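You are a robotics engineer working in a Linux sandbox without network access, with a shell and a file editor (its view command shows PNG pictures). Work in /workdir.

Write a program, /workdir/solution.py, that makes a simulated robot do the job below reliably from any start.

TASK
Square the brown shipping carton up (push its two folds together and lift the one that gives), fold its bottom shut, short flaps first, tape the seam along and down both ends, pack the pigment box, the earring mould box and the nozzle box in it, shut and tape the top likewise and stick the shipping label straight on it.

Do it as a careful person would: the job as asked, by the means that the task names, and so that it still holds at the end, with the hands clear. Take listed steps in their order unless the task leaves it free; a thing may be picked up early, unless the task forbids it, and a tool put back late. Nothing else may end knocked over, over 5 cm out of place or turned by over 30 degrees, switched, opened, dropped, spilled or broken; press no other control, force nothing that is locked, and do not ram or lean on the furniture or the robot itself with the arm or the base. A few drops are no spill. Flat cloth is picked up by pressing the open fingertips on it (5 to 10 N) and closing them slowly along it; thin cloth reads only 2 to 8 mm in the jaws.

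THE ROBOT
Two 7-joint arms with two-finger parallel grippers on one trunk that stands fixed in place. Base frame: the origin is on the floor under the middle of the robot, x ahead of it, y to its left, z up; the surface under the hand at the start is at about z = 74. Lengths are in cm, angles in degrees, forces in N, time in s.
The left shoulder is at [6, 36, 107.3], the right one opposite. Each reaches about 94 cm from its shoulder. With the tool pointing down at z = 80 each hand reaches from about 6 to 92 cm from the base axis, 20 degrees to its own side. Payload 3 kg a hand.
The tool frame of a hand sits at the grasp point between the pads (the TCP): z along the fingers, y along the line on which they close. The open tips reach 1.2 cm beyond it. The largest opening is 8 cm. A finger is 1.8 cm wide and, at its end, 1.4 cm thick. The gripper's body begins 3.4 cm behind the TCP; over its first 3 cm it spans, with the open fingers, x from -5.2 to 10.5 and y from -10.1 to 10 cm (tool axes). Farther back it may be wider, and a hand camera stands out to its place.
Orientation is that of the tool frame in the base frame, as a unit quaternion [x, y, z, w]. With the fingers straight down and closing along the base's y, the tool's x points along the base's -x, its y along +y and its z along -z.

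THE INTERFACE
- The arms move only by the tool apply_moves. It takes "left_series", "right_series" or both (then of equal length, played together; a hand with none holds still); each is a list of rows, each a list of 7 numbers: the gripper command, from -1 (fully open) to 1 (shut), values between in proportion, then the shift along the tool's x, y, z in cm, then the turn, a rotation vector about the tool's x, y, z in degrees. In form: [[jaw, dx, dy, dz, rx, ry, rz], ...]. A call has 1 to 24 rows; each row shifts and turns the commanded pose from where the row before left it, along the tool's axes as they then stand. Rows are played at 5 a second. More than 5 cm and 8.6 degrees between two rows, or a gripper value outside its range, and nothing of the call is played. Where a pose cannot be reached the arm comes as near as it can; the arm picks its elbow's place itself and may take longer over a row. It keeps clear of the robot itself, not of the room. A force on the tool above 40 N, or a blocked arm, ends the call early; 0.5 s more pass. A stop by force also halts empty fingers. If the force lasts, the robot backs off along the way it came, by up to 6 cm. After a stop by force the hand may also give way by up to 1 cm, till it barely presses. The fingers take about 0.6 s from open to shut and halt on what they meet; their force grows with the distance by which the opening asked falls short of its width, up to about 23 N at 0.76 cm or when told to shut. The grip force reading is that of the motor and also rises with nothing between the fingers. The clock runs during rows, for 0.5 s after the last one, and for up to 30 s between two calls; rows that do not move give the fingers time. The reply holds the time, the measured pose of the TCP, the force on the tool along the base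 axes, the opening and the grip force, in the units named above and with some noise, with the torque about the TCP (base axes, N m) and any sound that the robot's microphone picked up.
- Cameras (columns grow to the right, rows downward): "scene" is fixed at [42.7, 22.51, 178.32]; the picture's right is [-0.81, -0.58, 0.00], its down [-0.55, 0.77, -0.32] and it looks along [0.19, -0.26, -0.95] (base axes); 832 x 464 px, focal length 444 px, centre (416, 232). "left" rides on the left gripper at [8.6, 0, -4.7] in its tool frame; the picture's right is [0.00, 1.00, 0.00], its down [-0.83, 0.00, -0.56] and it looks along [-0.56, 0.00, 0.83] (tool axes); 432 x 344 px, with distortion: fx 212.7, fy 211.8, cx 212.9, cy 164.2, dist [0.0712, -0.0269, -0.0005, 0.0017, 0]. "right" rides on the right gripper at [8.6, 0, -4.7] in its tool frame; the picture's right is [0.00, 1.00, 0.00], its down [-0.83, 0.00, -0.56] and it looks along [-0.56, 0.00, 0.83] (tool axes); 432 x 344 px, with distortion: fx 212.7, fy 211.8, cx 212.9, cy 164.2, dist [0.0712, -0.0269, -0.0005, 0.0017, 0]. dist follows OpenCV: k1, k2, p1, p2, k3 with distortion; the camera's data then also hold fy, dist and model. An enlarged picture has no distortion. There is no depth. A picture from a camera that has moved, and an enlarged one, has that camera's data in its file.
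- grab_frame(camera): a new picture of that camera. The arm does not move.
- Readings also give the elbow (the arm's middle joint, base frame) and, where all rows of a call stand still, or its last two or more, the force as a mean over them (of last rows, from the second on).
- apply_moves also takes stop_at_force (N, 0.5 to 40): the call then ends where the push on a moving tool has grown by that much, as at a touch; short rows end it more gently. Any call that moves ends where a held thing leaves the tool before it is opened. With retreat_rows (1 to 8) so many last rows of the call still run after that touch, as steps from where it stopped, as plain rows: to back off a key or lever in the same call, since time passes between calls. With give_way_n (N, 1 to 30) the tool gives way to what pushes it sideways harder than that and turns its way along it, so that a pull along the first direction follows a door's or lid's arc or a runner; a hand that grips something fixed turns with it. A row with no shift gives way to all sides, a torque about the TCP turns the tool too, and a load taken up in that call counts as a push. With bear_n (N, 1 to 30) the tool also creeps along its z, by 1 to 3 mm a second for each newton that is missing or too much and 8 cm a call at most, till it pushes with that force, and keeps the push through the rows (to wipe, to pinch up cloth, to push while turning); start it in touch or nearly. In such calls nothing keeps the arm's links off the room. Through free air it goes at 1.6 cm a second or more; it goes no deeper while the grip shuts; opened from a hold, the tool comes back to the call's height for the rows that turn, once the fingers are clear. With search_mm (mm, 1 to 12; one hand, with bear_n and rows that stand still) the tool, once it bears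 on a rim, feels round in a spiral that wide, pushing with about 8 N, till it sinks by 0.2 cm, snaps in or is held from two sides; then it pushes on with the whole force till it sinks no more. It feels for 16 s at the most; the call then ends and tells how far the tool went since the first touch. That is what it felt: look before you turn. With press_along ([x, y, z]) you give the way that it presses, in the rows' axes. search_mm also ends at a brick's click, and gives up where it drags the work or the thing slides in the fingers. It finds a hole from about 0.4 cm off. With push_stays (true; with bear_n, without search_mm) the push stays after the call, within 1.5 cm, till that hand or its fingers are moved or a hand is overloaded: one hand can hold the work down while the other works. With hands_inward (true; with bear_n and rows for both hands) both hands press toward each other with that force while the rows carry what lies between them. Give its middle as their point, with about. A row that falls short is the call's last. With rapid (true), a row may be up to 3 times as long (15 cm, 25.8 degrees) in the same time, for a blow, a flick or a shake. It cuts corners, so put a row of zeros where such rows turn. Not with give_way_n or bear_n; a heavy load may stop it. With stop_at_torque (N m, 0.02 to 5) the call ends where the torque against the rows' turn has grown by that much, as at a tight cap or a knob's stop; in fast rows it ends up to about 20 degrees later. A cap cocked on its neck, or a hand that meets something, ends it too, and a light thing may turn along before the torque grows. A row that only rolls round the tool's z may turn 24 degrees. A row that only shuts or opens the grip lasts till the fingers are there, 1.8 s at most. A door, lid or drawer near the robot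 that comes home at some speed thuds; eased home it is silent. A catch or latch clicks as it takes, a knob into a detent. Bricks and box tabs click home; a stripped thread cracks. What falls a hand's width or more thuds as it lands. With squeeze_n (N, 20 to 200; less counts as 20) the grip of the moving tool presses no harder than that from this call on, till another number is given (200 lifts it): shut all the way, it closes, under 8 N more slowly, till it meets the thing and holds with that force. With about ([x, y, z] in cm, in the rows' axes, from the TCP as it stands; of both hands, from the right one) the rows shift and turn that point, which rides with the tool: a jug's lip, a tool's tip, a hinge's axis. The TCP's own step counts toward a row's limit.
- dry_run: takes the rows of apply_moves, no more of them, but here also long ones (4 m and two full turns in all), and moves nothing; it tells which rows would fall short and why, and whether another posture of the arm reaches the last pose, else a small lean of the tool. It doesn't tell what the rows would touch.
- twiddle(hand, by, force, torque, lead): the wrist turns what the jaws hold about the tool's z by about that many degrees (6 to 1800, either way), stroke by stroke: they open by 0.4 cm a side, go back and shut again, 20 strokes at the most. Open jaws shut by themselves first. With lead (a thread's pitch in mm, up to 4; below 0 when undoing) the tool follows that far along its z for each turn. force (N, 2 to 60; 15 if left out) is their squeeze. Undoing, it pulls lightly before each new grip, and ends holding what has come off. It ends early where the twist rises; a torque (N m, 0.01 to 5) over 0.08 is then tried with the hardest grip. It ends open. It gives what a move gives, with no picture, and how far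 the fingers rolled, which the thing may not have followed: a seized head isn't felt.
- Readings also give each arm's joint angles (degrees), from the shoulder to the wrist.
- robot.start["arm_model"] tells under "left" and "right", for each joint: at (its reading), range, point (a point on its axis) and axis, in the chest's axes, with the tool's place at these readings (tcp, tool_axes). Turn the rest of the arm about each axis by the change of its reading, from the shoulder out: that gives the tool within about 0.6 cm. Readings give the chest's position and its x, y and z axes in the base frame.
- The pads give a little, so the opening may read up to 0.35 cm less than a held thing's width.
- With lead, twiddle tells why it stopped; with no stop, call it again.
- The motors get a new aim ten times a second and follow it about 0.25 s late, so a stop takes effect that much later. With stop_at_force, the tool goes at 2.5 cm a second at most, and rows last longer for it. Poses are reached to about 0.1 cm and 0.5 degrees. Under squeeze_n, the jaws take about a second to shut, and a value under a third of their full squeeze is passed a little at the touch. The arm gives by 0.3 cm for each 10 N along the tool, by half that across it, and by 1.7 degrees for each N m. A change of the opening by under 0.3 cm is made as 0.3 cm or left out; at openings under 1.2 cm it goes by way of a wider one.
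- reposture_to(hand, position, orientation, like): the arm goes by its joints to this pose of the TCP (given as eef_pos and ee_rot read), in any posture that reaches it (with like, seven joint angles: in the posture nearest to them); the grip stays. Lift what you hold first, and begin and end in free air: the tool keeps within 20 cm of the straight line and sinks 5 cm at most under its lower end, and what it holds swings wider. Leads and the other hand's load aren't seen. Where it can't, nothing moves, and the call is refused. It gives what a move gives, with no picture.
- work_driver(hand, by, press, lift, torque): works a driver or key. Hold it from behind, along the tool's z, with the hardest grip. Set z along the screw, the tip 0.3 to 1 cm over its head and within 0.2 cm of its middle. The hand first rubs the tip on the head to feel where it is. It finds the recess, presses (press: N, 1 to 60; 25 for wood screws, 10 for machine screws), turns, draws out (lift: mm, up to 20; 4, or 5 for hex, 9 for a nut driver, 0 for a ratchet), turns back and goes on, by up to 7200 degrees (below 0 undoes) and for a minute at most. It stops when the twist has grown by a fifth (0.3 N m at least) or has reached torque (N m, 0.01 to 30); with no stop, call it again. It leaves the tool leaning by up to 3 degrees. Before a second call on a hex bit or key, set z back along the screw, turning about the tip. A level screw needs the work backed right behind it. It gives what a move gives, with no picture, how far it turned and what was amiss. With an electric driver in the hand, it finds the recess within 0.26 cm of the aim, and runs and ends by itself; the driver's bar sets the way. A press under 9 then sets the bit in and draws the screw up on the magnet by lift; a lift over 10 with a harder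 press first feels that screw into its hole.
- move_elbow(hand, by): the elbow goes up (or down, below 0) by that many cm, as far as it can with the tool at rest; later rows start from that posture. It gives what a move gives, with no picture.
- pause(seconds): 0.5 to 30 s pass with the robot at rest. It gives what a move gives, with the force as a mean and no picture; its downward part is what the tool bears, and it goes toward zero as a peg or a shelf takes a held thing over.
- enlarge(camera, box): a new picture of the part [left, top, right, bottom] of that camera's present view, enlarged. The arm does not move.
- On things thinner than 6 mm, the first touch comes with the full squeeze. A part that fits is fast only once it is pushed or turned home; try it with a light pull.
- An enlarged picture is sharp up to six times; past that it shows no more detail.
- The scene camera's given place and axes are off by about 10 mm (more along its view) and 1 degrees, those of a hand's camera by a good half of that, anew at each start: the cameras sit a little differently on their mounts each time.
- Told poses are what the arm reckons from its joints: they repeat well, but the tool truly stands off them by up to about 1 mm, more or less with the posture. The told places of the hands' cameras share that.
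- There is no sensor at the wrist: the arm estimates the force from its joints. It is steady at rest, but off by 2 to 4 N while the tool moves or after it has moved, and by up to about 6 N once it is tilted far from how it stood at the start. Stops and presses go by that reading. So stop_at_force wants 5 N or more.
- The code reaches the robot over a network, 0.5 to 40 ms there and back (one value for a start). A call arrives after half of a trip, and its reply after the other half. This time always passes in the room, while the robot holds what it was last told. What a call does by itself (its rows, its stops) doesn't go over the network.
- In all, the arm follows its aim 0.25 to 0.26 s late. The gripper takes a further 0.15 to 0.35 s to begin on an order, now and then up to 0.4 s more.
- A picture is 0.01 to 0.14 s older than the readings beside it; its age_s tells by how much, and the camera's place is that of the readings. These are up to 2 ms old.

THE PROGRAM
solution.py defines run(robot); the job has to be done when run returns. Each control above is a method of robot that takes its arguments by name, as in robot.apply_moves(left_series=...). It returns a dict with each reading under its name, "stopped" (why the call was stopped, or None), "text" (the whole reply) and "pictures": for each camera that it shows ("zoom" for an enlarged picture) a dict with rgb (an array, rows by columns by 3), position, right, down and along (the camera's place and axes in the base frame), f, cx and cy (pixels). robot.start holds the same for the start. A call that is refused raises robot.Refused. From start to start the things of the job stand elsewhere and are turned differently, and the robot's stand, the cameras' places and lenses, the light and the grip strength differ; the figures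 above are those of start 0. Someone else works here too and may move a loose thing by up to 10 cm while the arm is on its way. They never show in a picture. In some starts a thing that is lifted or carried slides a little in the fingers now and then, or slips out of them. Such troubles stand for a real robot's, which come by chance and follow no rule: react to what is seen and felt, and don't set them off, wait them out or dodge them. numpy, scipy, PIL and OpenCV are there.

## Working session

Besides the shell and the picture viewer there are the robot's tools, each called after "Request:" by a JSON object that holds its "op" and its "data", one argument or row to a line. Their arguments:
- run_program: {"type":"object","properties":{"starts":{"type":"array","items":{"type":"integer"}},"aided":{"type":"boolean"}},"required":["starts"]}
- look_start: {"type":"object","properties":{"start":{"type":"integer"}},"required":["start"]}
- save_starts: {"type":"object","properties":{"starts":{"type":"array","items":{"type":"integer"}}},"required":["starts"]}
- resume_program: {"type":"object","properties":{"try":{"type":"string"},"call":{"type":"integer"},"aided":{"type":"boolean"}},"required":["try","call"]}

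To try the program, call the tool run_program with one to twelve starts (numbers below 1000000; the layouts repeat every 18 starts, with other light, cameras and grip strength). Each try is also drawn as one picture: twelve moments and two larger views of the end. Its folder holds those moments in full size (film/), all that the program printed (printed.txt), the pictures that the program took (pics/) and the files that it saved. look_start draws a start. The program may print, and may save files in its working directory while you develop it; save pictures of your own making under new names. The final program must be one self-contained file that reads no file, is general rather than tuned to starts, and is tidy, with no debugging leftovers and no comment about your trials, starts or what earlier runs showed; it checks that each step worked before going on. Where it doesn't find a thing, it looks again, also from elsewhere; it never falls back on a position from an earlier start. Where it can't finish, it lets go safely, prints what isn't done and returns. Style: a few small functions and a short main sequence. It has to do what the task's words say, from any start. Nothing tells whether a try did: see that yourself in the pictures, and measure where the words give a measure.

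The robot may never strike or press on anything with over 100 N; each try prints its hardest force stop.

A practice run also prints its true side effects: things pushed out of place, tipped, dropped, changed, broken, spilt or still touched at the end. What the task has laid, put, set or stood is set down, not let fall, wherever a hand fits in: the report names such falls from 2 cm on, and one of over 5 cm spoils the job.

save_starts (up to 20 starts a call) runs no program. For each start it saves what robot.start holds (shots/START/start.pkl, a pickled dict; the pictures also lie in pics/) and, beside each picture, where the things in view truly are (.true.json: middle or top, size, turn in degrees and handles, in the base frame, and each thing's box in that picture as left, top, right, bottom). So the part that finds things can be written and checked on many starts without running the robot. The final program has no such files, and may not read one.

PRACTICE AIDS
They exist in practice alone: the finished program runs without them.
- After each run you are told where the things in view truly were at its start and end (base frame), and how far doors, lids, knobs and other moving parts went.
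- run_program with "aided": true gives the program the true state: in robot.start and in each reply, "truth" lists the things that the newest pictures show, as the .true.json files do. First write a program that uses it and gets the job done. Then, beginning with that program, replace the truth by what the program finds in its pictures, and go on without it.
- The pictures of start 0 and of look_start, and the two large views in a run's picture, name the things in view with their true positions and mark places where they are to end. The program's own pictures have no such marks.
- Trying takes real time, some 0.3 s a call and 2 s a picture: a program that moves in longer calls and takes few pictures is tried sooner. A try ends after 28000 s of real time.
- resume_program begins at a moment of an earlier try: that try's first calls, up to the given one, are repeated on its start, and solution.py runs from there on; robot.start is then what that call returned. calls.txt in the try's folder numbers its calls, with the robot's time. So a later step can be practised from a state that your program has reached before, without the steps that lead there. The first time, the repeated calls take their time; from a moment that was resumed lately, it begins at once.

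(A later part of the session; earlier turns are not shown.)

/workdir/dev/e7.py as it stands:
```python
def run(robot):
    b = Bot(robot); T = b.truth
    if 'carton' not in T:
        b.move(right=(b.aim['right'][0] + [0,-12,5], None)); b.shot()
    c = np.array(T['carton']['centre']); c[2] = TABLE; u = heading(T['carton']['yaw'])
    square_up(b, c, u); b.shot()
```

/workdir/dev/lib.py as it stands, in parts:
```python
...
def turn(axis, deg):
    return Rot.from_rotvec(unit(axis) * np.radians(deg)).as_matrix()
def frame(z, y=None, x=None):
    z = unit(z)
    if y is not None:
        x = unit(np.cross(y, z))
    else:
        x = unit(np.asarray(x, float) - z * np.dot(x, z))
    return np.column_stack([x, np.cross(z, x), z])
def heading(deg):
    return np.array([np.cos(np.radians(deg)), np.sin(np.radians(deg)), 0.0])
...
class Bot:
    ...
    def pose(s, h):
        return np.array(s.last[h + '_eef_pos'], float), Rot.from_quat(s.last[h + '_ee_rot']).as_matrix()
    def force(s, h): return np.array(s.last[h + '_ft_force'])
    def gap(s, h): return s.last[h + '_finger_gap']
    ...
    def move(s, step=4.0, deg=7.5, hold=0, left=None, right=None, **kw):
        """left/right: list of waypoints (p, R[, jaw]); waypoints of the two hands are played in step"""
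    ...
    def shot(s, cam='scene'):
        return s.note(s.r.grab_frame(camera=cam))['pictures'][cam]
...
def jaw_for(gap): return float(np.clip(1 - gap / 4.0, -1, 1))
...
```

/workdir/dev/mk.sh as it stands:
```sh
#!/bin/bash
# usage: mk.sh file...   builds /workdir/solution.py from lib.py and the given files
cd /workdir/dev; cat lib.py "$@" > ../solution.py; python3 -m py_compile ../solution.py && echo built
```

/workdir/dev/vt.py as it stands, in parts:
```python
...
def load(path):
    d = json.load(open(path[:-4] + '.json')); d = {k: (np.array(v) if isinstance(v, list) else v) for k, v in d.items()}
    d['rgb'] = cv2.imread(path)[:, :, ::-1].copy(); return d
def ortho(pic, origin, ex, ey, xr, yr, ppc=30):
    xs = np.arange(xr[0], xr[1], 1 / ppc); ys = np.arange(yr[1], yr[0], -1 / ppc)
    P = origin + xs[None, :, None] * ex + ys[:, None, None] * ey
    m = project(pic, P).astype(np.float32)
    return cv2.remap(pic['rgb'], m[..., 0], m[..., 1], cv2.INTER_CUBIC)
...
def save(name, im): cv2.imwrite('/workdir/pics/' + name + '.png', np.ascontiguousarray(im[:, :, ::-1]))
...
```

View /workdir/pics/m.png

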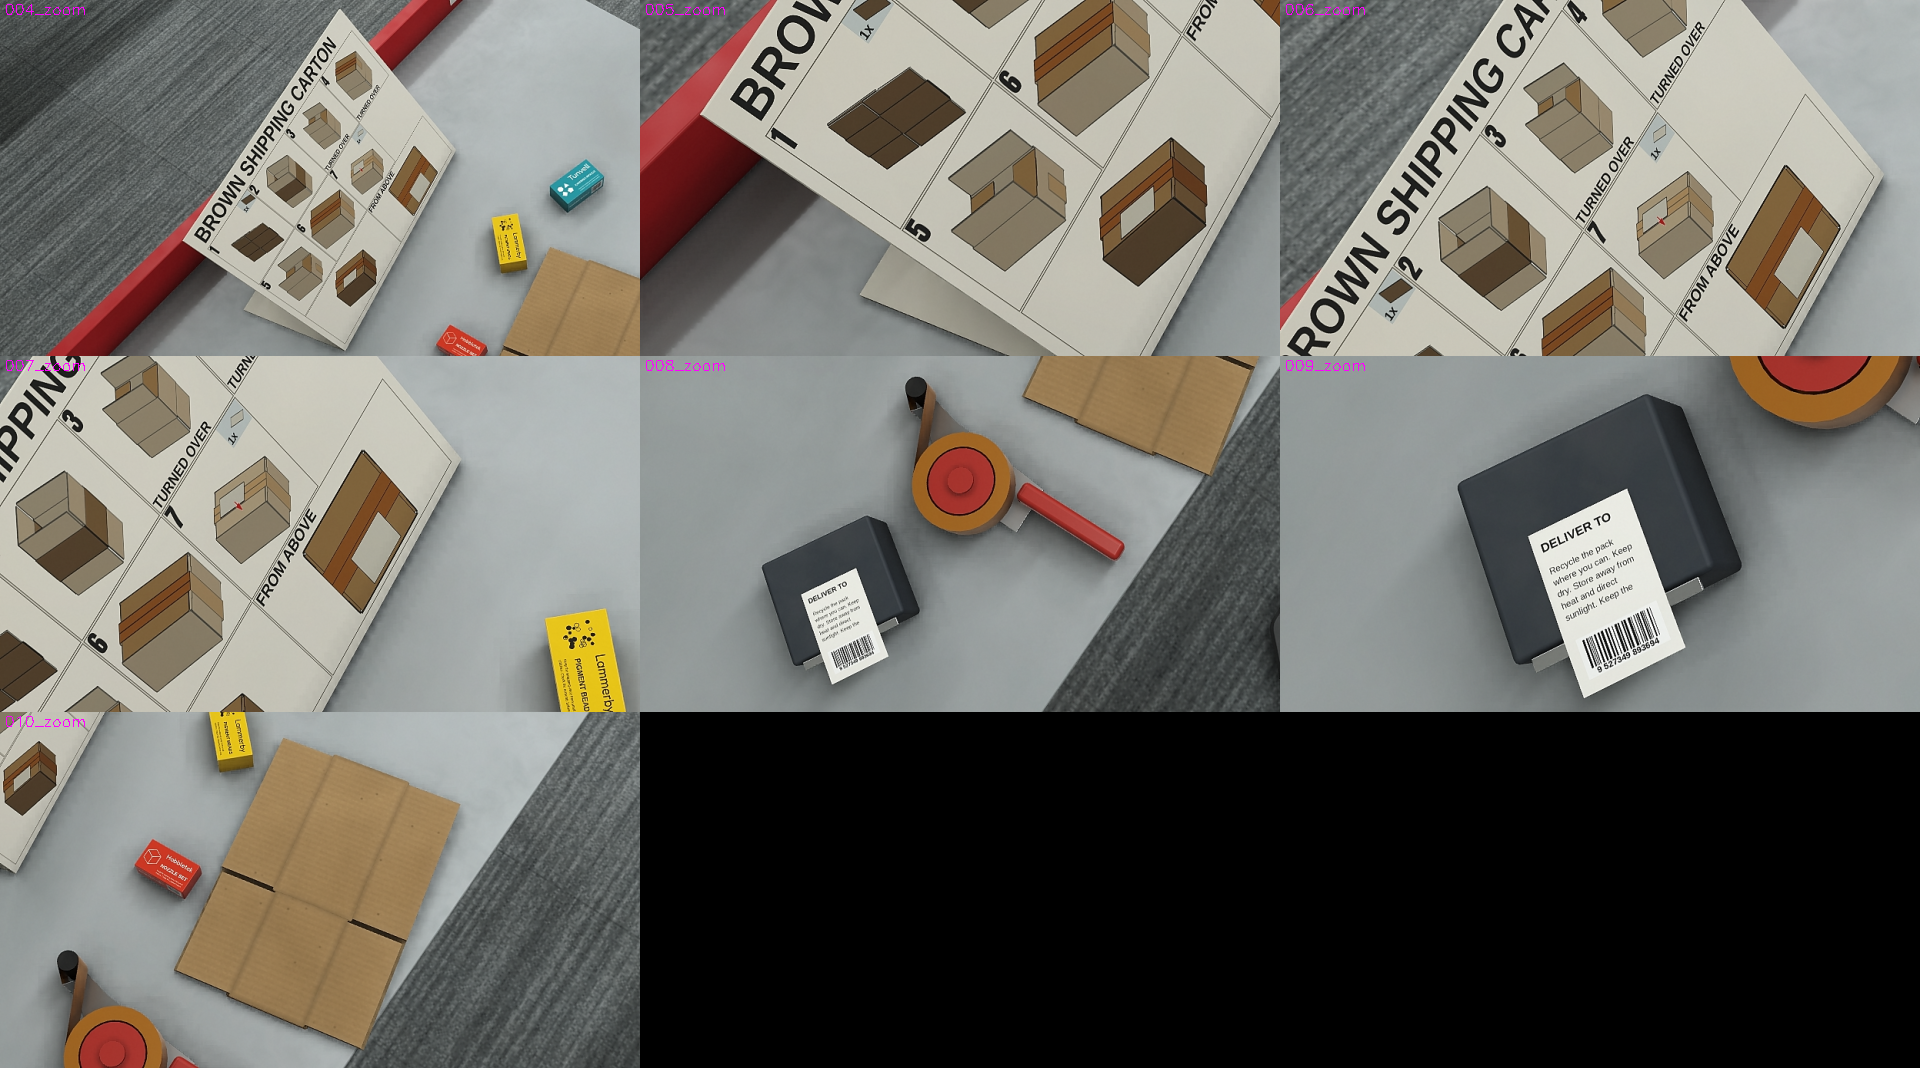

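```bash
cd /workdir/dev; cat > steps.py <<'EOF'
HANDS = ('left', 'right')
LONG, SHORT, HIGH, FLAP, CARD = 20.0, 14.0, 10.1, 7.0, 0.36
def sync(b):
    for h in HANDS: b.aim[h] = b.pose(h)
def sind(a): return np.sin(np.radians(a))
def cosd(a): return np.cos(np.radians(a))
def square_up(b, c, u, shift=10.0, over=145):
    v = np.cross(Z, u); FORK = 3.0
    def left(du, z=.38, tilt=6):
        R = turn(v, -tilt) @ frame(-Z, x=-u)
        return c + (du - 10) * u + z * Z - R @ [-.9, 0, 1.2], R, jaw_for(5.5)
    def right(f, push=0, s=0, dz=0):
        t = np.interp(f, [15, 35, 90, 180], [15, 45, 45, 0]); R = turn(v, t) @ frame(-Z, x=-v)
        deep = np.interp(f, [35, 55], [0, 1]); wall = cosd(f) * u + sind(f) * Z; out = sind(f) * u - cosd(f) * Z
        a = (FORK * sind(t) - CARD * (1 + cosd(f))) / max(sind(f), .3)
        tip = c + (10 + s - push) * u + (CARD + dz) * Z + 14 * wall + deep * (CARD * out - a * wall)
        return tip - R @ [0, -FORK / 2, 1.2], R, jaw_for(FORK)
    def log(tag):
        T = b.truth
        print(tag, 'FR %.1f %.1f FL %.1f %.1f' % (b.force('right')@u, b.force('right')[2], b.force('left')@u, b.force('left')[2]), 'LW', T['carton left wall']['now'], 'tilt', T['carton']['tilt'], 'u %.1f v %.1f' % ((T['carton']['centre'] - c) @ u, (T['carton']['centre'] - c) @ v), T['carton']['yaw'], 'gap', b.gap('right'), 'err', *[np.round(np.linalg.norm(b.pose(h)[0]-b.aim[h][0]),2) for h in HANDS])
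    b.move(left=[left(-1.2, 12), left(-1.2, 2)], right=[right(2, -1, dz=12), right(2, -1, dz=1.5)])
    b.move(left=[left(-1, .6), left(-.3, .6), left(-.2), left(.65)], right=[right(2, -1), right(2, -.3), right(2, -.2), right(2, .75)], step=.6, hold=1); log('push'); b.shot()
    b.move(left=[left(.65), left(.6)], right=[right(8, .75), right(15, .65)], step=.4, hold=2); log('15')
    def both(f):
        s = shift * np.clip((f - 25) / 30, 0, 1); k = np.interp(f, [15, 30, 50], [.55, .25, .1])
        t = np.interp(f, [15, 25, 52, 78], [6, 3, 3, 29]); z = np.interp(f, [15, 25], [.19, .4]) + 1.8 * sind(t)
        face = np.interp(f, [45, 55], [0, 1]) * ((z - CARD) * cosd(f) - CARD) / sind(f)
        return left(s + k + face, z, t), right(f, k, s, np.interp(f, [55, 75], [0, -.3]))
    for fs in ([20, 25, 30], [35, 40, 45], [50, 55], [60, 65, 70], [75, 80]):
        L, R = zip(*map(both, fs)); b.move(left=list(L), right=list(R), step=1.2, hold=2); log(fs[-1])
    b.shot()
    b.move(left=[left(shift - 4, 3, 29), left(shift - 10, 12, 29), left(shift - 18, 20, 0)], step=3, hold=1); log('left off')
    for fs in ([85, 90, 95, 100], [105, 110, 115, 120], np.linspace(125, over, 5)):
        b.move(right=[right(f, 0, shift, np.interp(f, [100, 130], [-.3, 0])) for f in fs], step=1.2, hold=2); log(fs[-1])
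    b.shot()
    b.move(right=[right(f, 0, shift, np.interp(f, [90, 115, 130], [1, .3, 0])) for f in np.linspace(over, 90, 9)], step=1.5, hold=1); log('back')
    b.move(right=right(90, -4, shift, 6), step=1.5, hold=2); log('off')
EOF
./mk.sh steps.py e7.py
```

```text
built
```

Request:
{"op": "run_program", "data": {
  "starts": [0],
  "aided": true
}}

```text
start 0: the program ran to its end; ended at 32 s after 18 calls; force stops 1, the hardest at 40 N; side effects: none; picture: runs/017_start0/film.png
truly, at the start (base frame, cm): brown shipping carton middle [59.3, -1.7, 74.2], turned -77.0 degrees; pigment box middle [82.2, -18.5, 75.7], turned 136.0 degrees; brown shipping carton inside top [55.0, -2.7, 81.3], turned -77.0 degrees; earring mould box middle [79.6, -34.5, 75.5], turned -104.0 degrees; nozzle box middle [77.2, 0.9, 75.4], turned -175.0 degrees; shipping label middle [67.2, 40.7, 81.5], turned -118.0 degrees; brown shipping carton back bottom flap middle [54.0, -17.3, 75.1], turned to 0.0 degrees (shut 90.0, open 0.0); brown shipping carton back wall middle [62.4, -15.4, 75.1], turned to 178.0 degrees (shut 90.0, open 0.0); brown shipping carton back top flap middle [70.8, -13.5, 75.1], turned to 0.0 degrees (shut 90.0, open 0.0); red tape gun middle [63.8, 21.2, 76.9], turned 4.0 degrees; brown shipping carton front bottom flap middle [50.9, -3.6, 74.2], turned to 0.0 degrees (shut 90.0, open 0.0); brown shipping carton left bottom flap middle [50.6, -0.6, 74.8], turned to 0.0 degrees (shut 90.0, open 0.0); brown shipping carton left wall middle [58.7, 1.2, 74.8], turned to 2.0 degrees (shut 90.0, open 0.0); brown shipping carton left top flap middle [66.7, 3.0, 74.8], turned to 0.0 degrees (shut 90.0, open 0.0); brown shipping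 carton front top flap middle [67.8, 0.2, 74.2], turned to 0.0 degrees (shut 90.0, open 0.0); label feeder middle [70.3, 39.0, 77.7], turned -118.0 degrees
truly, at the end (base frame, cm): brown shipping carton middle [61.0, -5.4, 74.2], turned -74.0 degrees; pigment box middle [82.2, -18.5, 75.7], turned 136.0 degrees; brown shipping carton inside top [56.7, -6.7, 81.3], turned -74.0 degrees; earring mould box middle [79.6, -34.5, 75.5], turned -104.0 degrees; nozzle box middle [77.2, 0.9, 75.4], turned -175.0 degrees; shipping label middle [67.2, 40.7, 81.5], turned -118.0 degrees; brown shipping carton back wall middle [64.6, -17.7, 80.3], turned to 156.0 degrees (shut 90.0, open 0.0); brown shipping carton back bottom flap middle [56.3, -20.1, 80.3], turned to 0.0 degrees (shut 90.0, open 0.0); brown shipping carton right wall middle [65.6, -21.2, 77.0], turned to 24.0 degrees (shut 90.0, open 0.0); brown shipping carton right bottom flap middle [57.7, -23.5, 77.0], turned to -0.0 degrees (shut 90.0, open 0.0); brown shipping carton back top flap middle [72.9, -15.3, 80.2], turned to 0.1 degrees (shut 90.0, open 0.0); brown shipping carton right top flap middle [73.6, -18.9, 77.0], turned to 0.2 degrees (shut 90.0, open 0.0); red tape gun middle [63.8, 21.2, 76.9], turned 4.0 degrees; brown shipping carton left wall middle [60.0, -1.9, 77.4], turned to 24.0 degrees (shut 90.0, open 0.0); brown shipping carton left top flap middle [67.9, 0.4, 77.4], turned to 0.1 degrees (shut 90.0, open 0.0); brown shipping carton left bottom flap middle [52.1, -4.2, 77.4], turned to 0.1 degrees (shut 90.0, open 0.0)
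truly, parts that move: brown shipping carton back bottom flap turns from 90 (shut) to 0 (open) degrees: 0 at the start, 0 to 0 on the way, 0 at the end; brown shipping carton back wall turns from 90 (shut) to 0 (open) degrees: 178 at the start, 108.2 to 178 on the way, 156 at the end; brown shipping carton back top flap turns from 90 (shut) to 0 (open) degrees: 0 at the start, 0 to 0.1 on the way, 0.1 at the end; brown shipping carton front bottom flap turns from 90 (shut) to 0 (open) degrees: 0 at the start, 0 to 1 on the way, 1 at the end; brown shipping carton left bottom flap turns from 90 (shut) to 0 (open) degrees: 0 at the start, 0 to 0.1 on the way, 0.1 at the end; brown shipping carton left wall turns from 90 (shut) to 0 (open) degrees: 2 at the start, 2 to 71.8 on the way, 24 at the end; brown shipping carton left top flap turns from 90 (shut) to 0 (open) degrees: 0 at the start, 0 to 0.1 on the way, 0.1 at the end; brown shipping carton front top flap turns from 90 (shut) to 0 (open) degrees: 0 at the start, 0 to 1.2 on the way, 1.2 at the end
push FR 12.7 -0.6 FL -14.3 0.9 LW 2.0 tilt 0 u 0.1 v 0.1 -77.0 gap 3.24 err 0.53 0.67
15 FR 11.5 -0.7 FL -14.8 1.3 LW 15.0 tilt 0 u 0.1 v 0.1 -77.0 gap 3.2 err 0.49 0.62
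30 FR 3.9 4.0 FL -5.3 -1.2 LW 28.3 tilt 1 u 1.7 v 0.0 -77.0 gap 3.08 err 0.32 0.34
45 FR 10.5 9.4 FL -14.9 0.5 LW 41.9 tilt 0 u 6.2 v 0.1 -77.0 gap 3.04 err 0.79 0.82
55 FR 13.9 16.2 FL -24.8 0.1 LW 47.9 tilt 0 u 9.0 v 0.2 -77.0 gap 3.02 err 1.07 1.32
70 FR 17.5 28.5 FL -20.9 -2.1 LW 63.4 tilt 1 u 9.1 v 0.2 -77.0 gap 2.86 err 1.07 1.74
  >> stopped in row 4 (right hand): the force on the tool passed its limit at 40 N (the readings are from after the stop); the commanded pose is now the measured one
80 FR 3.2 6.9 FL -2.5 -2.6 LW 71.8 tilt 2 u 9.0 v 0.3 -77.0 gap 2.97 err 0.0 0.0
left off FR -1.9 4.3 FL -0.8 -0.6 LW 24.0 tilt 0 u 4.0 v 0.8 -74.0 gap 2.7 err 0.13 0.17
100 FR 0.8 3.1 FL -1.1 -0.7 LW 24.0 tilt 0 u 4.0 v 0.8 -74.0 gap 3.01 err 0.11 0.16
120 FR -1.0 0.6 FL -0.2 -0.3 LW 24.0 tilt 0 u 4.0 v 0.8 -74.0 gap 3.01 err 0.1 0.18
145.0 FR -0.5 0.3 FL -1.7 -1.7 LW 24.0 tilt 0 u 4.0 v 0.8 -74.0 gap 3.01 err 0.11 0.18
back FR -2.1 3.0 FL -3.0 -0.8 LW 24.0 tilt 0 u 4.0 v 0.8 -74.0 gap 3.01 err 0.11 0.16
off FR -1.7 4.7 FL -2.7 -1.4 LW 24.0 tilt 0 u 4.0 v 0.8 -74.0 gap 3.01 err 0.11 0.19
```

```bash
cd /workdir/dev; python3 - <<'EOF'
s=open('steps.py').read()
a=s.index("        t = np.interp(f, [15, 35, 90, 180]"); e=s.index("        return tip - R @ [0, -FORK")
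s=s[:a]+"""        R = turn(v, np.interp(f, [60, 78], [15, 0])) @ frame(-Z, x=-v)
        tip = c + (10 + s - push + 14 * cosd(f)) * u + (CARD + dz + 14 * sind(f)) * Z
"""+s[e:]
s=s.replace("k = np.interp(f, [15, 30, 50], [.55, .25, .1])","k = np.interp(f, [15, 30, 50], [.55, .3, .25])")
s=s.replace("right(f, k, s, np.interp(f, [55, 75], [0, -.3]))","right(f, k, s, np.interp(f, [15, 40], [0, .1]))")
s=s.replace("right(f, 0, shift, np.interp(f, [100, 130], [-.3, 0]))","right(f, .25, shift, np.interp(f, [100, 130], [.1, .25]))")
s=s.replace("right(f, 0, shift, np.interp(f, [90, 115, 130], [1, .3, 0]))","right(f, .25, shift, np.interp(f, [90, 115, 130], [1, .4, .3]))")
s=s.replace("right(90, -4, shift, 6)","right(90, 0, shift, 6)")
open('steps.py','w').write(s)
EOF
./mk.sh steps.py e7.py
```

```text
built
```

Request:
{"op": "run_program", "data": {
  "starts": [0],
  "aided": true
}}

```text
start 0: the program ran to its end; ended at 35 s after 18 calls; force stops 0; side effects: none; picture: runs/018_start0/film.png
truly, at the start (base frame, cm): brown shipping carton middle [59.3, -1.7, 74.2], turned -77.0 degrees; pigment box middle [82.2, -18.5, 75.7], turned 136.0 degrees; brown shipping carton inside top [55.0, -2.7, 81.3], turned -77.0 degrees; earring mould box middle [79.6, -34.5, 75.5], turned -104.0 degrees; nozzle box middle [77.2, 0.9, 75.4], turned -175.0 degrees; shipping label middle [67.2, 40.7, 81.5], turned -118.0 degrees; brown shipping carton back bottom flap middle [54.0, -17.3, 75.1], turned to 0.0 degrees (shut 90.0, open 0.0); brown shipping carton back wall middle [62.4, -15.4, 75.1], turned to 178.0 degrees (shut 90.0, open 0.0); brown shipping carton back top flap middle [70.8, -13.5, 75.1], turned to 0.0 degrees (shut 90.0, open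 0.0); red tape gun middle [63.8, 21.2, 76.9], turned 4.0 degrees; brown shipping carton front bottom flap middle [50.9, -3.6, 74.2], turned to 0.0 degrees (shut 90.0, open 0.0); brown shipping carton left bottom flap middle [50.6, -0.6, 74.8], turned to 0.0 degrees (shut 90.0, open 0.0); brown shipping carton left wall middle [58.7, 1.2, 74.8], turned to 2.0 degrees (shut 90.0, open 0.0); brown shipping carton left top flap middle [66.7, 3.0, 74.8], turned to 0.0 degrees (shut 90.0, open 0.0); brown shipping carton front top flap middle [67.8, 0.2, 74.2], turned to 0.0 degrees (shut 90.0, open 0.0); label feeder middle [70.3, 39.0, 77.7], turned -118.0 degrees
truly, at the end (base frame, cm): brown shipping carton middle [61.3, -10.6, 74.2], turned -77.0 degrees; pigment box middle [82.2, -18.5, 75.7], turned 136.0 degrees; brown shipping carton inside top [57.0, -11.6, 81.3], turned -77.0 degrees; earring mould box middle [79.6, -34.5, 75.5], turned -104.0 degrees; nozzle box middle [77.2, 0.9, 75.4], turned -175.0 degrees; shipping label middle [67.2, 40.7, 81.5], turned -118.0 degrees; brown shipping carton back wall middle [64.1, -22.3, 81.7], turned to 149.4 degrees (shut 90.0, open 0.0); brown shipping carton back bottom flap middle [55.7, -24.3, 81.7], turned to 0.0 degrees (shut 90.0, open 0.0); brown shipping carton back top flap middle [72.5, -20.3, 81.7], turned to 0.0 degrees (shut 90.0, open 0.0); brown shipping carton left wall middle [60.4, -6.6, 78.1], turned to 30.6 degrees (shut 90.0, open 0.0); red tape gun middle [63.8, 21.2, 76.9], turned 4.0 degrees; brown shipping carton left bottom flap middle [52.4, -8.5, 78.1], turned to 0.0 degrees (shut 90.0, open 0.0); brown shipping carton left top flap middle [68.4, -4.7, 78.1], turned to 0.0 degrees (shut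 90.0, open 0.0); brown shipping carton front bottom flap middle [52.9, -12.6, 74.2], turned to 0.1 degrees (shut 90.0, open 0.0); brown shipping carton front top flap middle [69.8, -8.6, 74.2], turned to 0.1 degrees (shut 90.0, open 0.0); label feeder middle [70.3, 39.0, 77.7], turned -118.0 degrees
truly, parts that move: brown shipping carton back bottom flap turns from 90 (shut) to 0 (open) degrees: 0 at the start, 0 to 0 on the way, 0 at the end; brown shipping carton back wall turns from 90 (shut) to 0 (open) degrees: 178 at the start, 96.8 to 178 on the way, 149.4 at the end; brown shipping carton back top flap turns from 90 (shut) to 0 (open) degrees: 0 at the start, 0 to 0 on the way, 0 at the end; brown shipping carton front bottom flap turns from 90 (shut) to 0 (open) degrees: 0 at the start, 0 to 0.1 on the way, 0.1 at the end; brown shipping carton left bottom flap turns from 90 (shut) to 0 (open) degrees: 0 at the start, 0 to 0 on the way, 0 at the end; brown shipping carton left wall turns from 90 (shut) to 0 (open) degrees: 2 at the start, 2 to 83.2 on the way, 30.6 at the end; brown shipping carton left top flap turns from 90 (shut) to 0 (open) degrees: 0 at the start, 0 to 0 on the way, 0 at the end; brown shipping carton front top flap turns from 90 (shut) to 0 (open) degrees: 0 at the start, 0 to 0.1 on the way, 0.1 at the end
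push FR 11.8 -0.5 FL -13.3 -0.9 LW 2.1 tilt 0 u 0.1 v -0.0 -77.0 gap 3.22 err 0.56 0.7
15 FR 12.0 -0.4 FL -12.1 -0.6 LW 15.0 tilt 0 u 0.1 v -0.0 -77.0 gap 3.2 err 0.5 0.63
30 FR 4.3 2.6 FL -6.2 -3.7 LW 30.7 tilt 0 u 1.8 v -0.1 -77.0 gap 3.1 err 0.33 0.28
45 FR 3.6 1.3 FL -5.0 -1.9 LW 46.4 tilt 0 u 6.9 v -0.0 -77.0 gap 3.06 err 0.29 0.25
55 FR 0.7 0.7 FL -4.7 -1.4 LW 56.6 tilt 1 u 10.1 v -0.1 -77.0 gap 3.02 err 0.11 0.22
70 FR 1.6 2.3 FL -3.8 -4.7 LW 73.6 tilt 2 u 10.1 v -0.1 -77.0 gap 3.04 err 0.12 0.22
80 FR 3.2 8.8 FL -3.6 -2.6 LW 83.2 tilt 3 u 10.2 v 0.0 -77.0 gap 2.9 err 0.13 0.53
left off FR -1.7 1.3 FL -0.5 0.3 LW 30.6 tilt 0 u 9.1 v -0.1 -77.0 gap 2.99 err 0.02 0.03
100 FR -0.1 -1.5 FL -0.3 -1.0 LW 30.6 tilt 0 u 9.1 v -0.1 -77.0 gap 2.99 err 0.05 0.06
120 FR 0.1 0.4 FL -1.3 -0.6 LW 30.6 tilt 0 u 9.1 v -0.1 -77.0 gap 2.99 err 0.05 0.04
145.0 FR -0.8 0.9 FL -1.3 -0.6 LW 30.6 tilt 0 u 9.1 v -0.1 -77.0 gap 2.99 err 0.05 0.01
back FR -2.5 -1.6 FL -1.5 0.2 LW 30.6 tilt 0 u 9.1 v -0.1 -77.0 gap 2.99 err 0.05 0.05
off FR -0.6 0.0 FL -1.5 0.0 LW 30.6 tilt 0 u 9.1 v -0.1 -77.0 gap 2.99 err 0.05 0.08
```

```bash
cd /workdir/dev; python3 - <<'EOF'
s=open('steps.py').read()
a=s.index("    def both(f):")
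s=s[:a]+"""    def both(f):
        s = shift * np.clip((f - 25) / 30, 0, 1); k = np.interp(f, [15, 30, 50], [.55, .3, .25])
        t = np.interp(f, [15, 25, 52, 66], [6, 3, 3, 18]); z = np.interp(f, [15, 25], [.19, .35]) + 1.8 * sind(t)
        face = lambda h: ((h - CARD) * cosd(f) - CARD) / sind(f)
        tip = k + np.interp(f, [45, 55], [0, 1]) * face(z)
        block = face(z + 5.9 * cosd(t) + 4.3 * sind(t)) + 5.9 * sind(t) - 4.3 * cosd(t) + .1
        return left(s + min(tip, block), z, t), right(f, k, s, np.interp(f, [15, 40, 70, 85], [0, .1, .1, -.1]))
    for fs in ([20, 25, 30], [35, 40, 45], [50, 55], [60, 65, 70], [75, 80], [85, 90], [95, 100]):
        L, R = zip(*map(both, fs)); b.move(left=list(L), right=list(R), step=1.2, hold=2); log(fs[-1])
    b.shot()
    b.move(left=[left(shift - 7, 3, 18), left(shift - 12, 14, 18), left(shift - 18, 20, 0)], step=3, hold=1); log('left off')
    for fs in ([105, 110, 115, 120], np.linspace(125, over, 5)):
        b.move(right=[right(f, .25, shift, np.interp(f, [100, 130], [-.1, .25])) for f in fs], step=1.2, hold=2); log(fs[-1])
    b.shot()
    b.move(right=[right(f, .25, shift, np.interp(f, [90, 115, 130], [1, .4, .3])) for f in np.linspace(over, 90, 9)], step=1.5, hold=1); log('back')
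    b.move(right=right(90, 0, shift, 6), step=1.5, hold=2); log('off')
"""
s=s.replace("shift=10.0","shift=12.0")
open('steps.py','w').write(s)
EOF
./mk.sh steps.py e7.py
```

```text
built
```

Request:
{"op": "run_program", "data": {
  "starts": [0],
  "aided": true
}}

```text
start 0: the program ran to its end; ended at 35 s after 19 calls; force stops 0; side effects: none; picture: runs/019_start0/film.png
truly, at the start (base frame, cm): brown shipping carton middle [59.3, -1.7, 74.2], turned -77.0 degrees; pigment box middle [82.2, -18.5, 75.7], turned 136.0 degrees; brown shipping carton inside top [55.0, -2.7, 81.3], turned -77.0 degrees; earring mould box middle [79.6, -34.5, 75.5], turned -104.0 degrees; nozzle box middle [77.2, 0.9, 75.4], turned -175.0 degrees; shipping label middle [67.2, 40.7, 81.5], turned -118.0 degrees; brown shipping carton back bottom flap middle [54.0, -17.3, 75.1], turned to 0.0 degrees (shut 90.0, open 0.0); brown shipping carton back wall middle [62.4, -15.4, 75.1], turned to 178.0 degrees (shut 90.0, open 0.0); brown shipping carton back top flap middle [70.8, -13.5, 75.1], turned to 0.0 degrees (shut 90.0, open 0.0); red tape gun middle [63.8, 21.2, 76.9], turned 4.0 degrees; brown shipping carton front bottom flap middle [50.9, -3.6, 74.2], turned to 0.0 degrees (shut 90.0, open 0.0); brown shipping carton left bottom flap middle [50.6, -0.6, 74.8], turned to 0.0 degrees (shut 90.0, open 0.0); brown shipping carton left wall middle [58.7, 1.2, 74.8], turned to 2.0 degrees (shut 90.0, open 0.0); brown shipping carton left top flap middle [66.7, 3.0, 74.8], turned to 0.0 degrees (shut 90.0, open 0.0); brown shipping carton front top flap middle [67.8, 0.2, 74.2], turned to 0.0 degrees (shut 90.0, open 0.0); label feeder middle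 [70.3, 39.0, 77.7], turned -118.0 degrees
truly, at the end (base frame, cm): brown shipping carton middle [62.0, -13.3, 74.2], turned -77.0 degrees; pigment box middle [82.2, -18.5, 75.7], turned 136.0 degrees; earring mould box middle [79.6, -34.5, 75.5], turned -104.0 degrees; nozzle box middle [77.2, 0.9, 75.4], turned -175.0 degrees; shipping label middle [67.2, 40.7, 81.5], turned -118.0 degrees; brown shipping carton back wall middle [62.3, -14.5, 88.5], turned to 95.1 degrees (shut 90.0, open 0.0); brown shipping carton back bottom flap middle [53.9, -16.5, 88.5], turned to 0.0 degrees (shut 90.0, open 0.0); brown shipping carton back top flap middle [70.7, -12.5, 88.5], turned to 0.0 degrees (shut 90.0, open 0.0); brown shipping carton right wall middle [64.5, -23.8, 81.3], turned to 84.9 degrees (shut 90.0, open 0.0); brown shipping carton right bottom flap middle [56.5, -25.7, 81.3], turned to -0.0 degrees (shut 90.0, open 0.0); brown shipping carton right top flap middle [72.5, -21.9, 81.3], turned to 0.0 degrees (shut 90.0, open 0.0); red tape gun middle [63.8, 21.2, 76.9], turned 4.0 degrees; brown shipping carton left wall middle [59.8, -4.0, 81.4], turned to 84.9 degrees (shut 90.0, open 0.0); brown shipping carton left bottom flap middle [51.7, -5.9, 81.4], turned to 0.0 degrees (shut 90.0, open 0.0); brown shipping carton left top flap middle [67.8, -2.1, 81.4], turned to 0.0 degrees (shut 90.0, open 0.0); brown shipping carton front bottom flap middle [53.6, -15.3, 74.2], turned to 0.3 degrees (shut 90.0, open 0.0)
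truly, parts that move: brown shipping carton back bottom flap turns from 90 (shut) to 0 (open) degrees: 0 at the start, 0 to 0 on the way, 0 at the end; brown shipping carton back wall turns from 90 (shut) to 0 (open) degrees: 178 at the start, 45 to 178 on the way, 95.1 at the end; brown shipping carton back top flap turns from 90 (shut) to 0 (open) degrees: 0 at the start, 0 to 0 on the way, 0 at the end; brown shipping carton front bottom flap turns from 90 (shut) to 0 (open) degrees: 0 at the start, 0 to 0.3 on the way, 0.3 at the end; brown shipping carton left bottom flap turns from 90 (shut) to 0 (open) degrees: 0 at the start, 0 to 0 on the way, 0 at the end; brown shipping carton left wall turns from 90 (shut) to 0 (open) degrees: 2 at the start, 2 to 135 on the way, 84.9 at the end; brown shipping carton left top flap turns from 90 (shut) to 0 (open) degrees: 0 at the start, 0 to 0 on the way, 0 at the end; brown shipping carton front top flap turns from 90 (shut) to 0 (open) degrees: 0 at the start, 0 to 0.2 on the way, 0.2 at the end
push FR 12.5 -0.8 FL -13.4 0.2 LW 2.3 tilt 0 u 0.1 v -0.0 -77.0 gap 3.24 err 0.57 0.7
15 FR 12.3 -0.2 FL -12.3 -0.5 LW 15.2 tilt 0 u 0.1 v -0.0 -77.0 gap 3.2 err 0.52 0.6
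30 FR 4.7 2.9 FL -5.9 -3.2 LW 30.4 tilt 0 u 2.1 v -0.1 -77.0 gap 3.1 err 0.36 0.29
45 FR 3.4 1.4 FL -5.1 -2.0 LW 45.9 tilt 0 u 8.2 v -0.1 -77.0 gap 3.06 err 0.32 0.26
55 FR 1.2 1.3 FL -5.1 -1.7 LW 56.1 tilt 1 u 12.0 v -0.1 -77.0 gap 3.02 err 0.2 0.12
70 FR 2.2 1.8 FL -3.4 1.3 LW 71.4 tilt 0 u 12.2 v -0.0 -77.0 gap 3.02 err 0.14 0.16
80 FR 5.7 9.2 FL -3.5 3.0 LW 79.8 tilt 0 u 12.0 v -0.0 -77.0 gap 3.02 err 0.13 0.47
90 FR 3.5 10.1 FL -3.8 0.8 LW 90.2 tilt 0 u 12.0 v -0.0 -77.0 gap 3.04 err 0.17 0.49
100 FR 2.5 7.7 FL -3.6 -0.5 LW 100.9 tilt 0 u 12.0 v -0.0 -77.0 gap 3.04 err 0.23 0.47
left off FR 0.3 7.1 FL -2.0 -0.4 LW 101.4 tilt 0 u 12.0 v -0.0 -77.0 gap 3.04 err 0.08 0.48
120 FR -0.0 2.9 FL -2.0 -0.4 LW 121.0 tilt 0 u 11.9 v 0.0 -77.0 gap 3.01 err 0.07 0.16
145.0 FR 10.1 36.0 FL -1.2 -0.8 LW 135.0 tilt 0 u 10.5 v 0.5 -77.0 gap 2.92 err 0.09 2.07
back FR -1.7 -0.4 FL -2.4 -0.5 LW 84.9 tilt 0 u 11.9 v 0.0 -77.0 gap 2.99 err 0.07 0.03
off FR -0.7 -1.8 FL -2.3 -0.6 LW 84.9 tilt 0 u 11.9 v 0.0 -77.0 gap 2.99 err 0.07 0.07
```

```bash
cd /workdir/dev; cat vt.py
python3 - <<'EOF'
import json,pickle,numpy as np,cv2
from vt import *
import inspect
for k in range(18):
    T={}
    for cam in ('scene','left','right'):
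        d=json.load(open(f'/workdir/shots/{k}/pics/000_{cam}.true.json'))
        for t in (d if isinstance(d,list) else d.get('things',d)): T[t['name']]=t
    s=f'{k:2d} '
    for n in ('brown shipping carton','red tape gun','shipping label','pigment box','earring mould box','nozzle box'):
        t=T.get(n); s+= (f"{n.split()[-1 if 'box' not in n else 0][:4]} {t['centre'][0]:.0f},{t['centre'][1]:.0f},{t['yaw']:.0f} | " if t else f'{n[:4]} - | ')
    print(s)
EOF
```

```text
import json, cv2, numpy as np
from lib import *
def load(path):
    d = json.load(open(path[:-4] + '.json')); d = {k: (np.array(v) if isinstance(v, list) else v) for k, v in d.items()}
    d['rgb'] = cv2.imread(path)[:, :, ::-1].copy(); return d
def ortho(pic, origin, ex, ey, xr, yr, ppc=30):
    xs = np.arange(xr[0], xr[1], 1 / ppc); ys = np.arange(yr[1], yr[0], -1 / ppc)
    P = origin + xs[None, :, None] * ex + ys[:, None, None] * ey
    m = project(pic, P).astype(np.float32)
    return cv2.remap(pic['rgb'], m[..., 0], m[..., 1], cv2.INTER_CUBIC)
def grid(im, xr, yr, ppc=30, step=2):
    im = im.copy()
    for x in range(int(np.ceil(xr[0] / step) * step), int(xr[1]) + 1, step):
        X_ = int((x - xr[0]) * ppc); cv2.line(im, (X_, 0), (X_, im.shape[0]), (0, 255, 255), 1); cv2.putText(im, str(x), (X_ + 2, 12), 0, .4, (0, 0, 255), 1)
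    for y in range(int(np.ceil(yr[0] / step) * step), int(yr[1]) + 1, step):
        Y_ = int((yr[1] - y) * ppc); cv2.line(im, (0, Y_), (im.shape[1], Y_), (0, 255, 255), 1); cv2.putText(im, str(y), (2, Y_ - 2), 0, .4, (0, 0, 255), 1)
    return im
def save(name, im): cv2.imwrite('/workdir/pics/' + name + '.png', np.ascontiguousarray(im[:, :, ::-1]))
def ray(pic, px):
    x, y = (px[0] - pic['cx']) / pic['f'], (px[1] - pic['cy']) / pic.get('fy', pic['f'])
    if 'dist' in pic:
        x, y = cv2.undistortPoints(np.array([[[x, y]]], float), np.eye(3), np.array(pic['dist'], float))[0, 0]
    return pic['along'] + x * pic['right'] + y * pic['down']
def hit(pic, px, z):
    d = ray(pic, px); return pic['position'] + d * (z - pic['position'][2]) / d[2]
def tri(obs):
    A = np.zeros((3, 3)); B = np.zeros(3)
    for pic, px in obs:
        d = unit(ray(pic, px)); M = np.eye(3) - np.outer(d, d); A += M; B += M @ pic['position']
    return np.linalg.solve(A, B)
 0 cart 59,-2,-77 | gun 64,21,4 | labe 67,41,-118 | pigm 82,-18,136 | earr 80,-34,-104 | nozz 77,1,-175 | 
 1 brow - | gun 44,12,-4 | labe 39,33,-78 | pigm 61,-16,-90 | earr 62,-28,-140 | nozz 57,-7,-175 | 
 2 cart 53,-8,-101 | gun 61,18,-5 | labe 57,35,-102 | pigm 74,-24,79 | earr 62,-43,155 | nozz 73,-9,115 | 
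 3 cart 64,-24,-89 | gun 69,11,-7 | labe 67,28,-86 | pigm 70,-4,-62 | earr 83,-19,-104 | nozz 81,-4,135 | 
 4 cart 58,-15,-77 | gun 68,18,-4 | labe 67,38,-64 | pigm 83,-12,79 | earr 85,-32,-9 | nozz 79,-2,-169 | 
 5 cart 61,-16,-76 | gun 74,11,-7 | labe 68,28,-77 | pigm 81,-18,82 | earr 82,-32,-84 | nozz 86,-9,-23 | 
 6 cart 67,-24,-100 | gun 80,5,4 | labe 73,26,-77 | pigm 93,-17,113 | earr 83,-48,158 | nozz 89,-31,94 | 
 7 cart 58,-7,-101 | gun 60,19,1 | labe 53,37,-53 | pigm 76,-23,-108 | earr 78,4,92 | nozz 71,7,94 | 
 8 cart 56,-13,-75 | gun 62,11,4 | labe 55,28,-58 | pigm 78,-14,167 | earr 79,-26,27 | nozz 77,-5,70 | 
 9 cart 58,-15,-102 | gun 63,15,0 | labe 50,32,-83 | pigm 77,-18,151 | earr 81,-6,-179 | nozz 68,1,156 | 
10 cart 52,-30,-55 | gun 57,11,-2 | labe 58,28,-94 | pigm 59,-9,148 | earr 75,-19,60 | nozz 72,-4,155 | 
11 cart 57,-11,-97 | gun 62,16,8 | labe 67,37,-117 | pigm 77,-22,-69 | earr 76,-34,-130 | nozz 79,-3,-31 | 
12 cart 52,-11,-86 | gun 60,15,-8 | labe 59,32,-102 | pigm 78,-12,134 | earr 72,-26,59 | nozz 76,0,14 | 
13 cart 55,-21,-66 | gun 64,13,-2 | labe 60,28,-71 | pigm 79,-19,-82 | earr 79,-44,-103 | nozz 68,-1,-71 | 
14 cart 63,-21,-108 | gun 69,7,11 | labe 71,24,-67 | pigm 83,-34,45 | earr 78,-49,125 | nozz 86,-12,-35 | 
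15 cart 54,-3,-112 | gun 65,18,-4 | labe 51,39,-87 | pigm 74,-8,24 | earr 70,-24,-65 | nozz 75,4,-57 | 
16 cart 60,-20,-96 | gun 66,7,3 | labe 70,27,-52 | pigm 82,-12,-19 | earr 80,-43,-178 | nozz 78,-31,72 | 
17 cart 44,3,-83 | gun 59,26,-5 | labe 49,42,-94 | pigm 69,-4,-138 | earr 68,-20,143 | nozz 64,10,170 | 
```

```bash
cd /workdir/dev; cat > layouts.py <<'EOF'
import json,numpy as np
def truth(k):
    T={}
    for cam in ('scene','left','right'):
        d=json.load(open(f'/workdir/shots/{k}/pics/000_{cam}.true.json'))
        for t in (d if isinstance(d,list) else d.get('things',d)): T[t['name'].replace('brown shipping ','')]=t
    if 'carton' not in T:
        i=T['carton inside']; y=np.radians(i['yaw']); T['carton']=dict(centre=[i['top'][0]-4.4*np.sin(y),i['top'][1]+4.4*np.cos(y),74.2],yaw=i['yaw'])
    return T
EOF
python3 - <<'EOF'
from vt import *
from layouts import truth
ims=[]
for k in range(18):
    pic=load(f'/workdir/shots/{k}/pics/000_scene.png'); T=truth(k); ppc=3
    im=ortho(pic,np.array([0,0,74.]),-Y,X,(-60,70),(15,115),ppc).copy()
    def px(P): return (int((-P[1]+60)*ppc),int((115-P[0])*ppc))
    c=np.array(T['carton']['centre']);u=heading(T['carton']['yaw']);v=np.cross(Z,u)
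    cv2.polylines(im,[np.array([px(c+a*u+b*v) for a,b in((-10,-12),(24,-12),(24,12),(-10,12))])],True,(0,255,0),1)
    for x in (40,60,80): cv2.line(im,px([x,60]),px([x,56]),(255,255,0),1)
    cv2.line(im,px([15,0]),px([115,0]),(255,255,0),1)
    cv2.putText(im,str(k),(4,16),0,.6,(255,0,255),2); ims.append(im)
ims+= [ims[0]*0]*2
save('m',np.vstack([np.hstack(ims[i:i+5]) for i in range(0,20,5)]))
EOF
```

```text
(no output)
```

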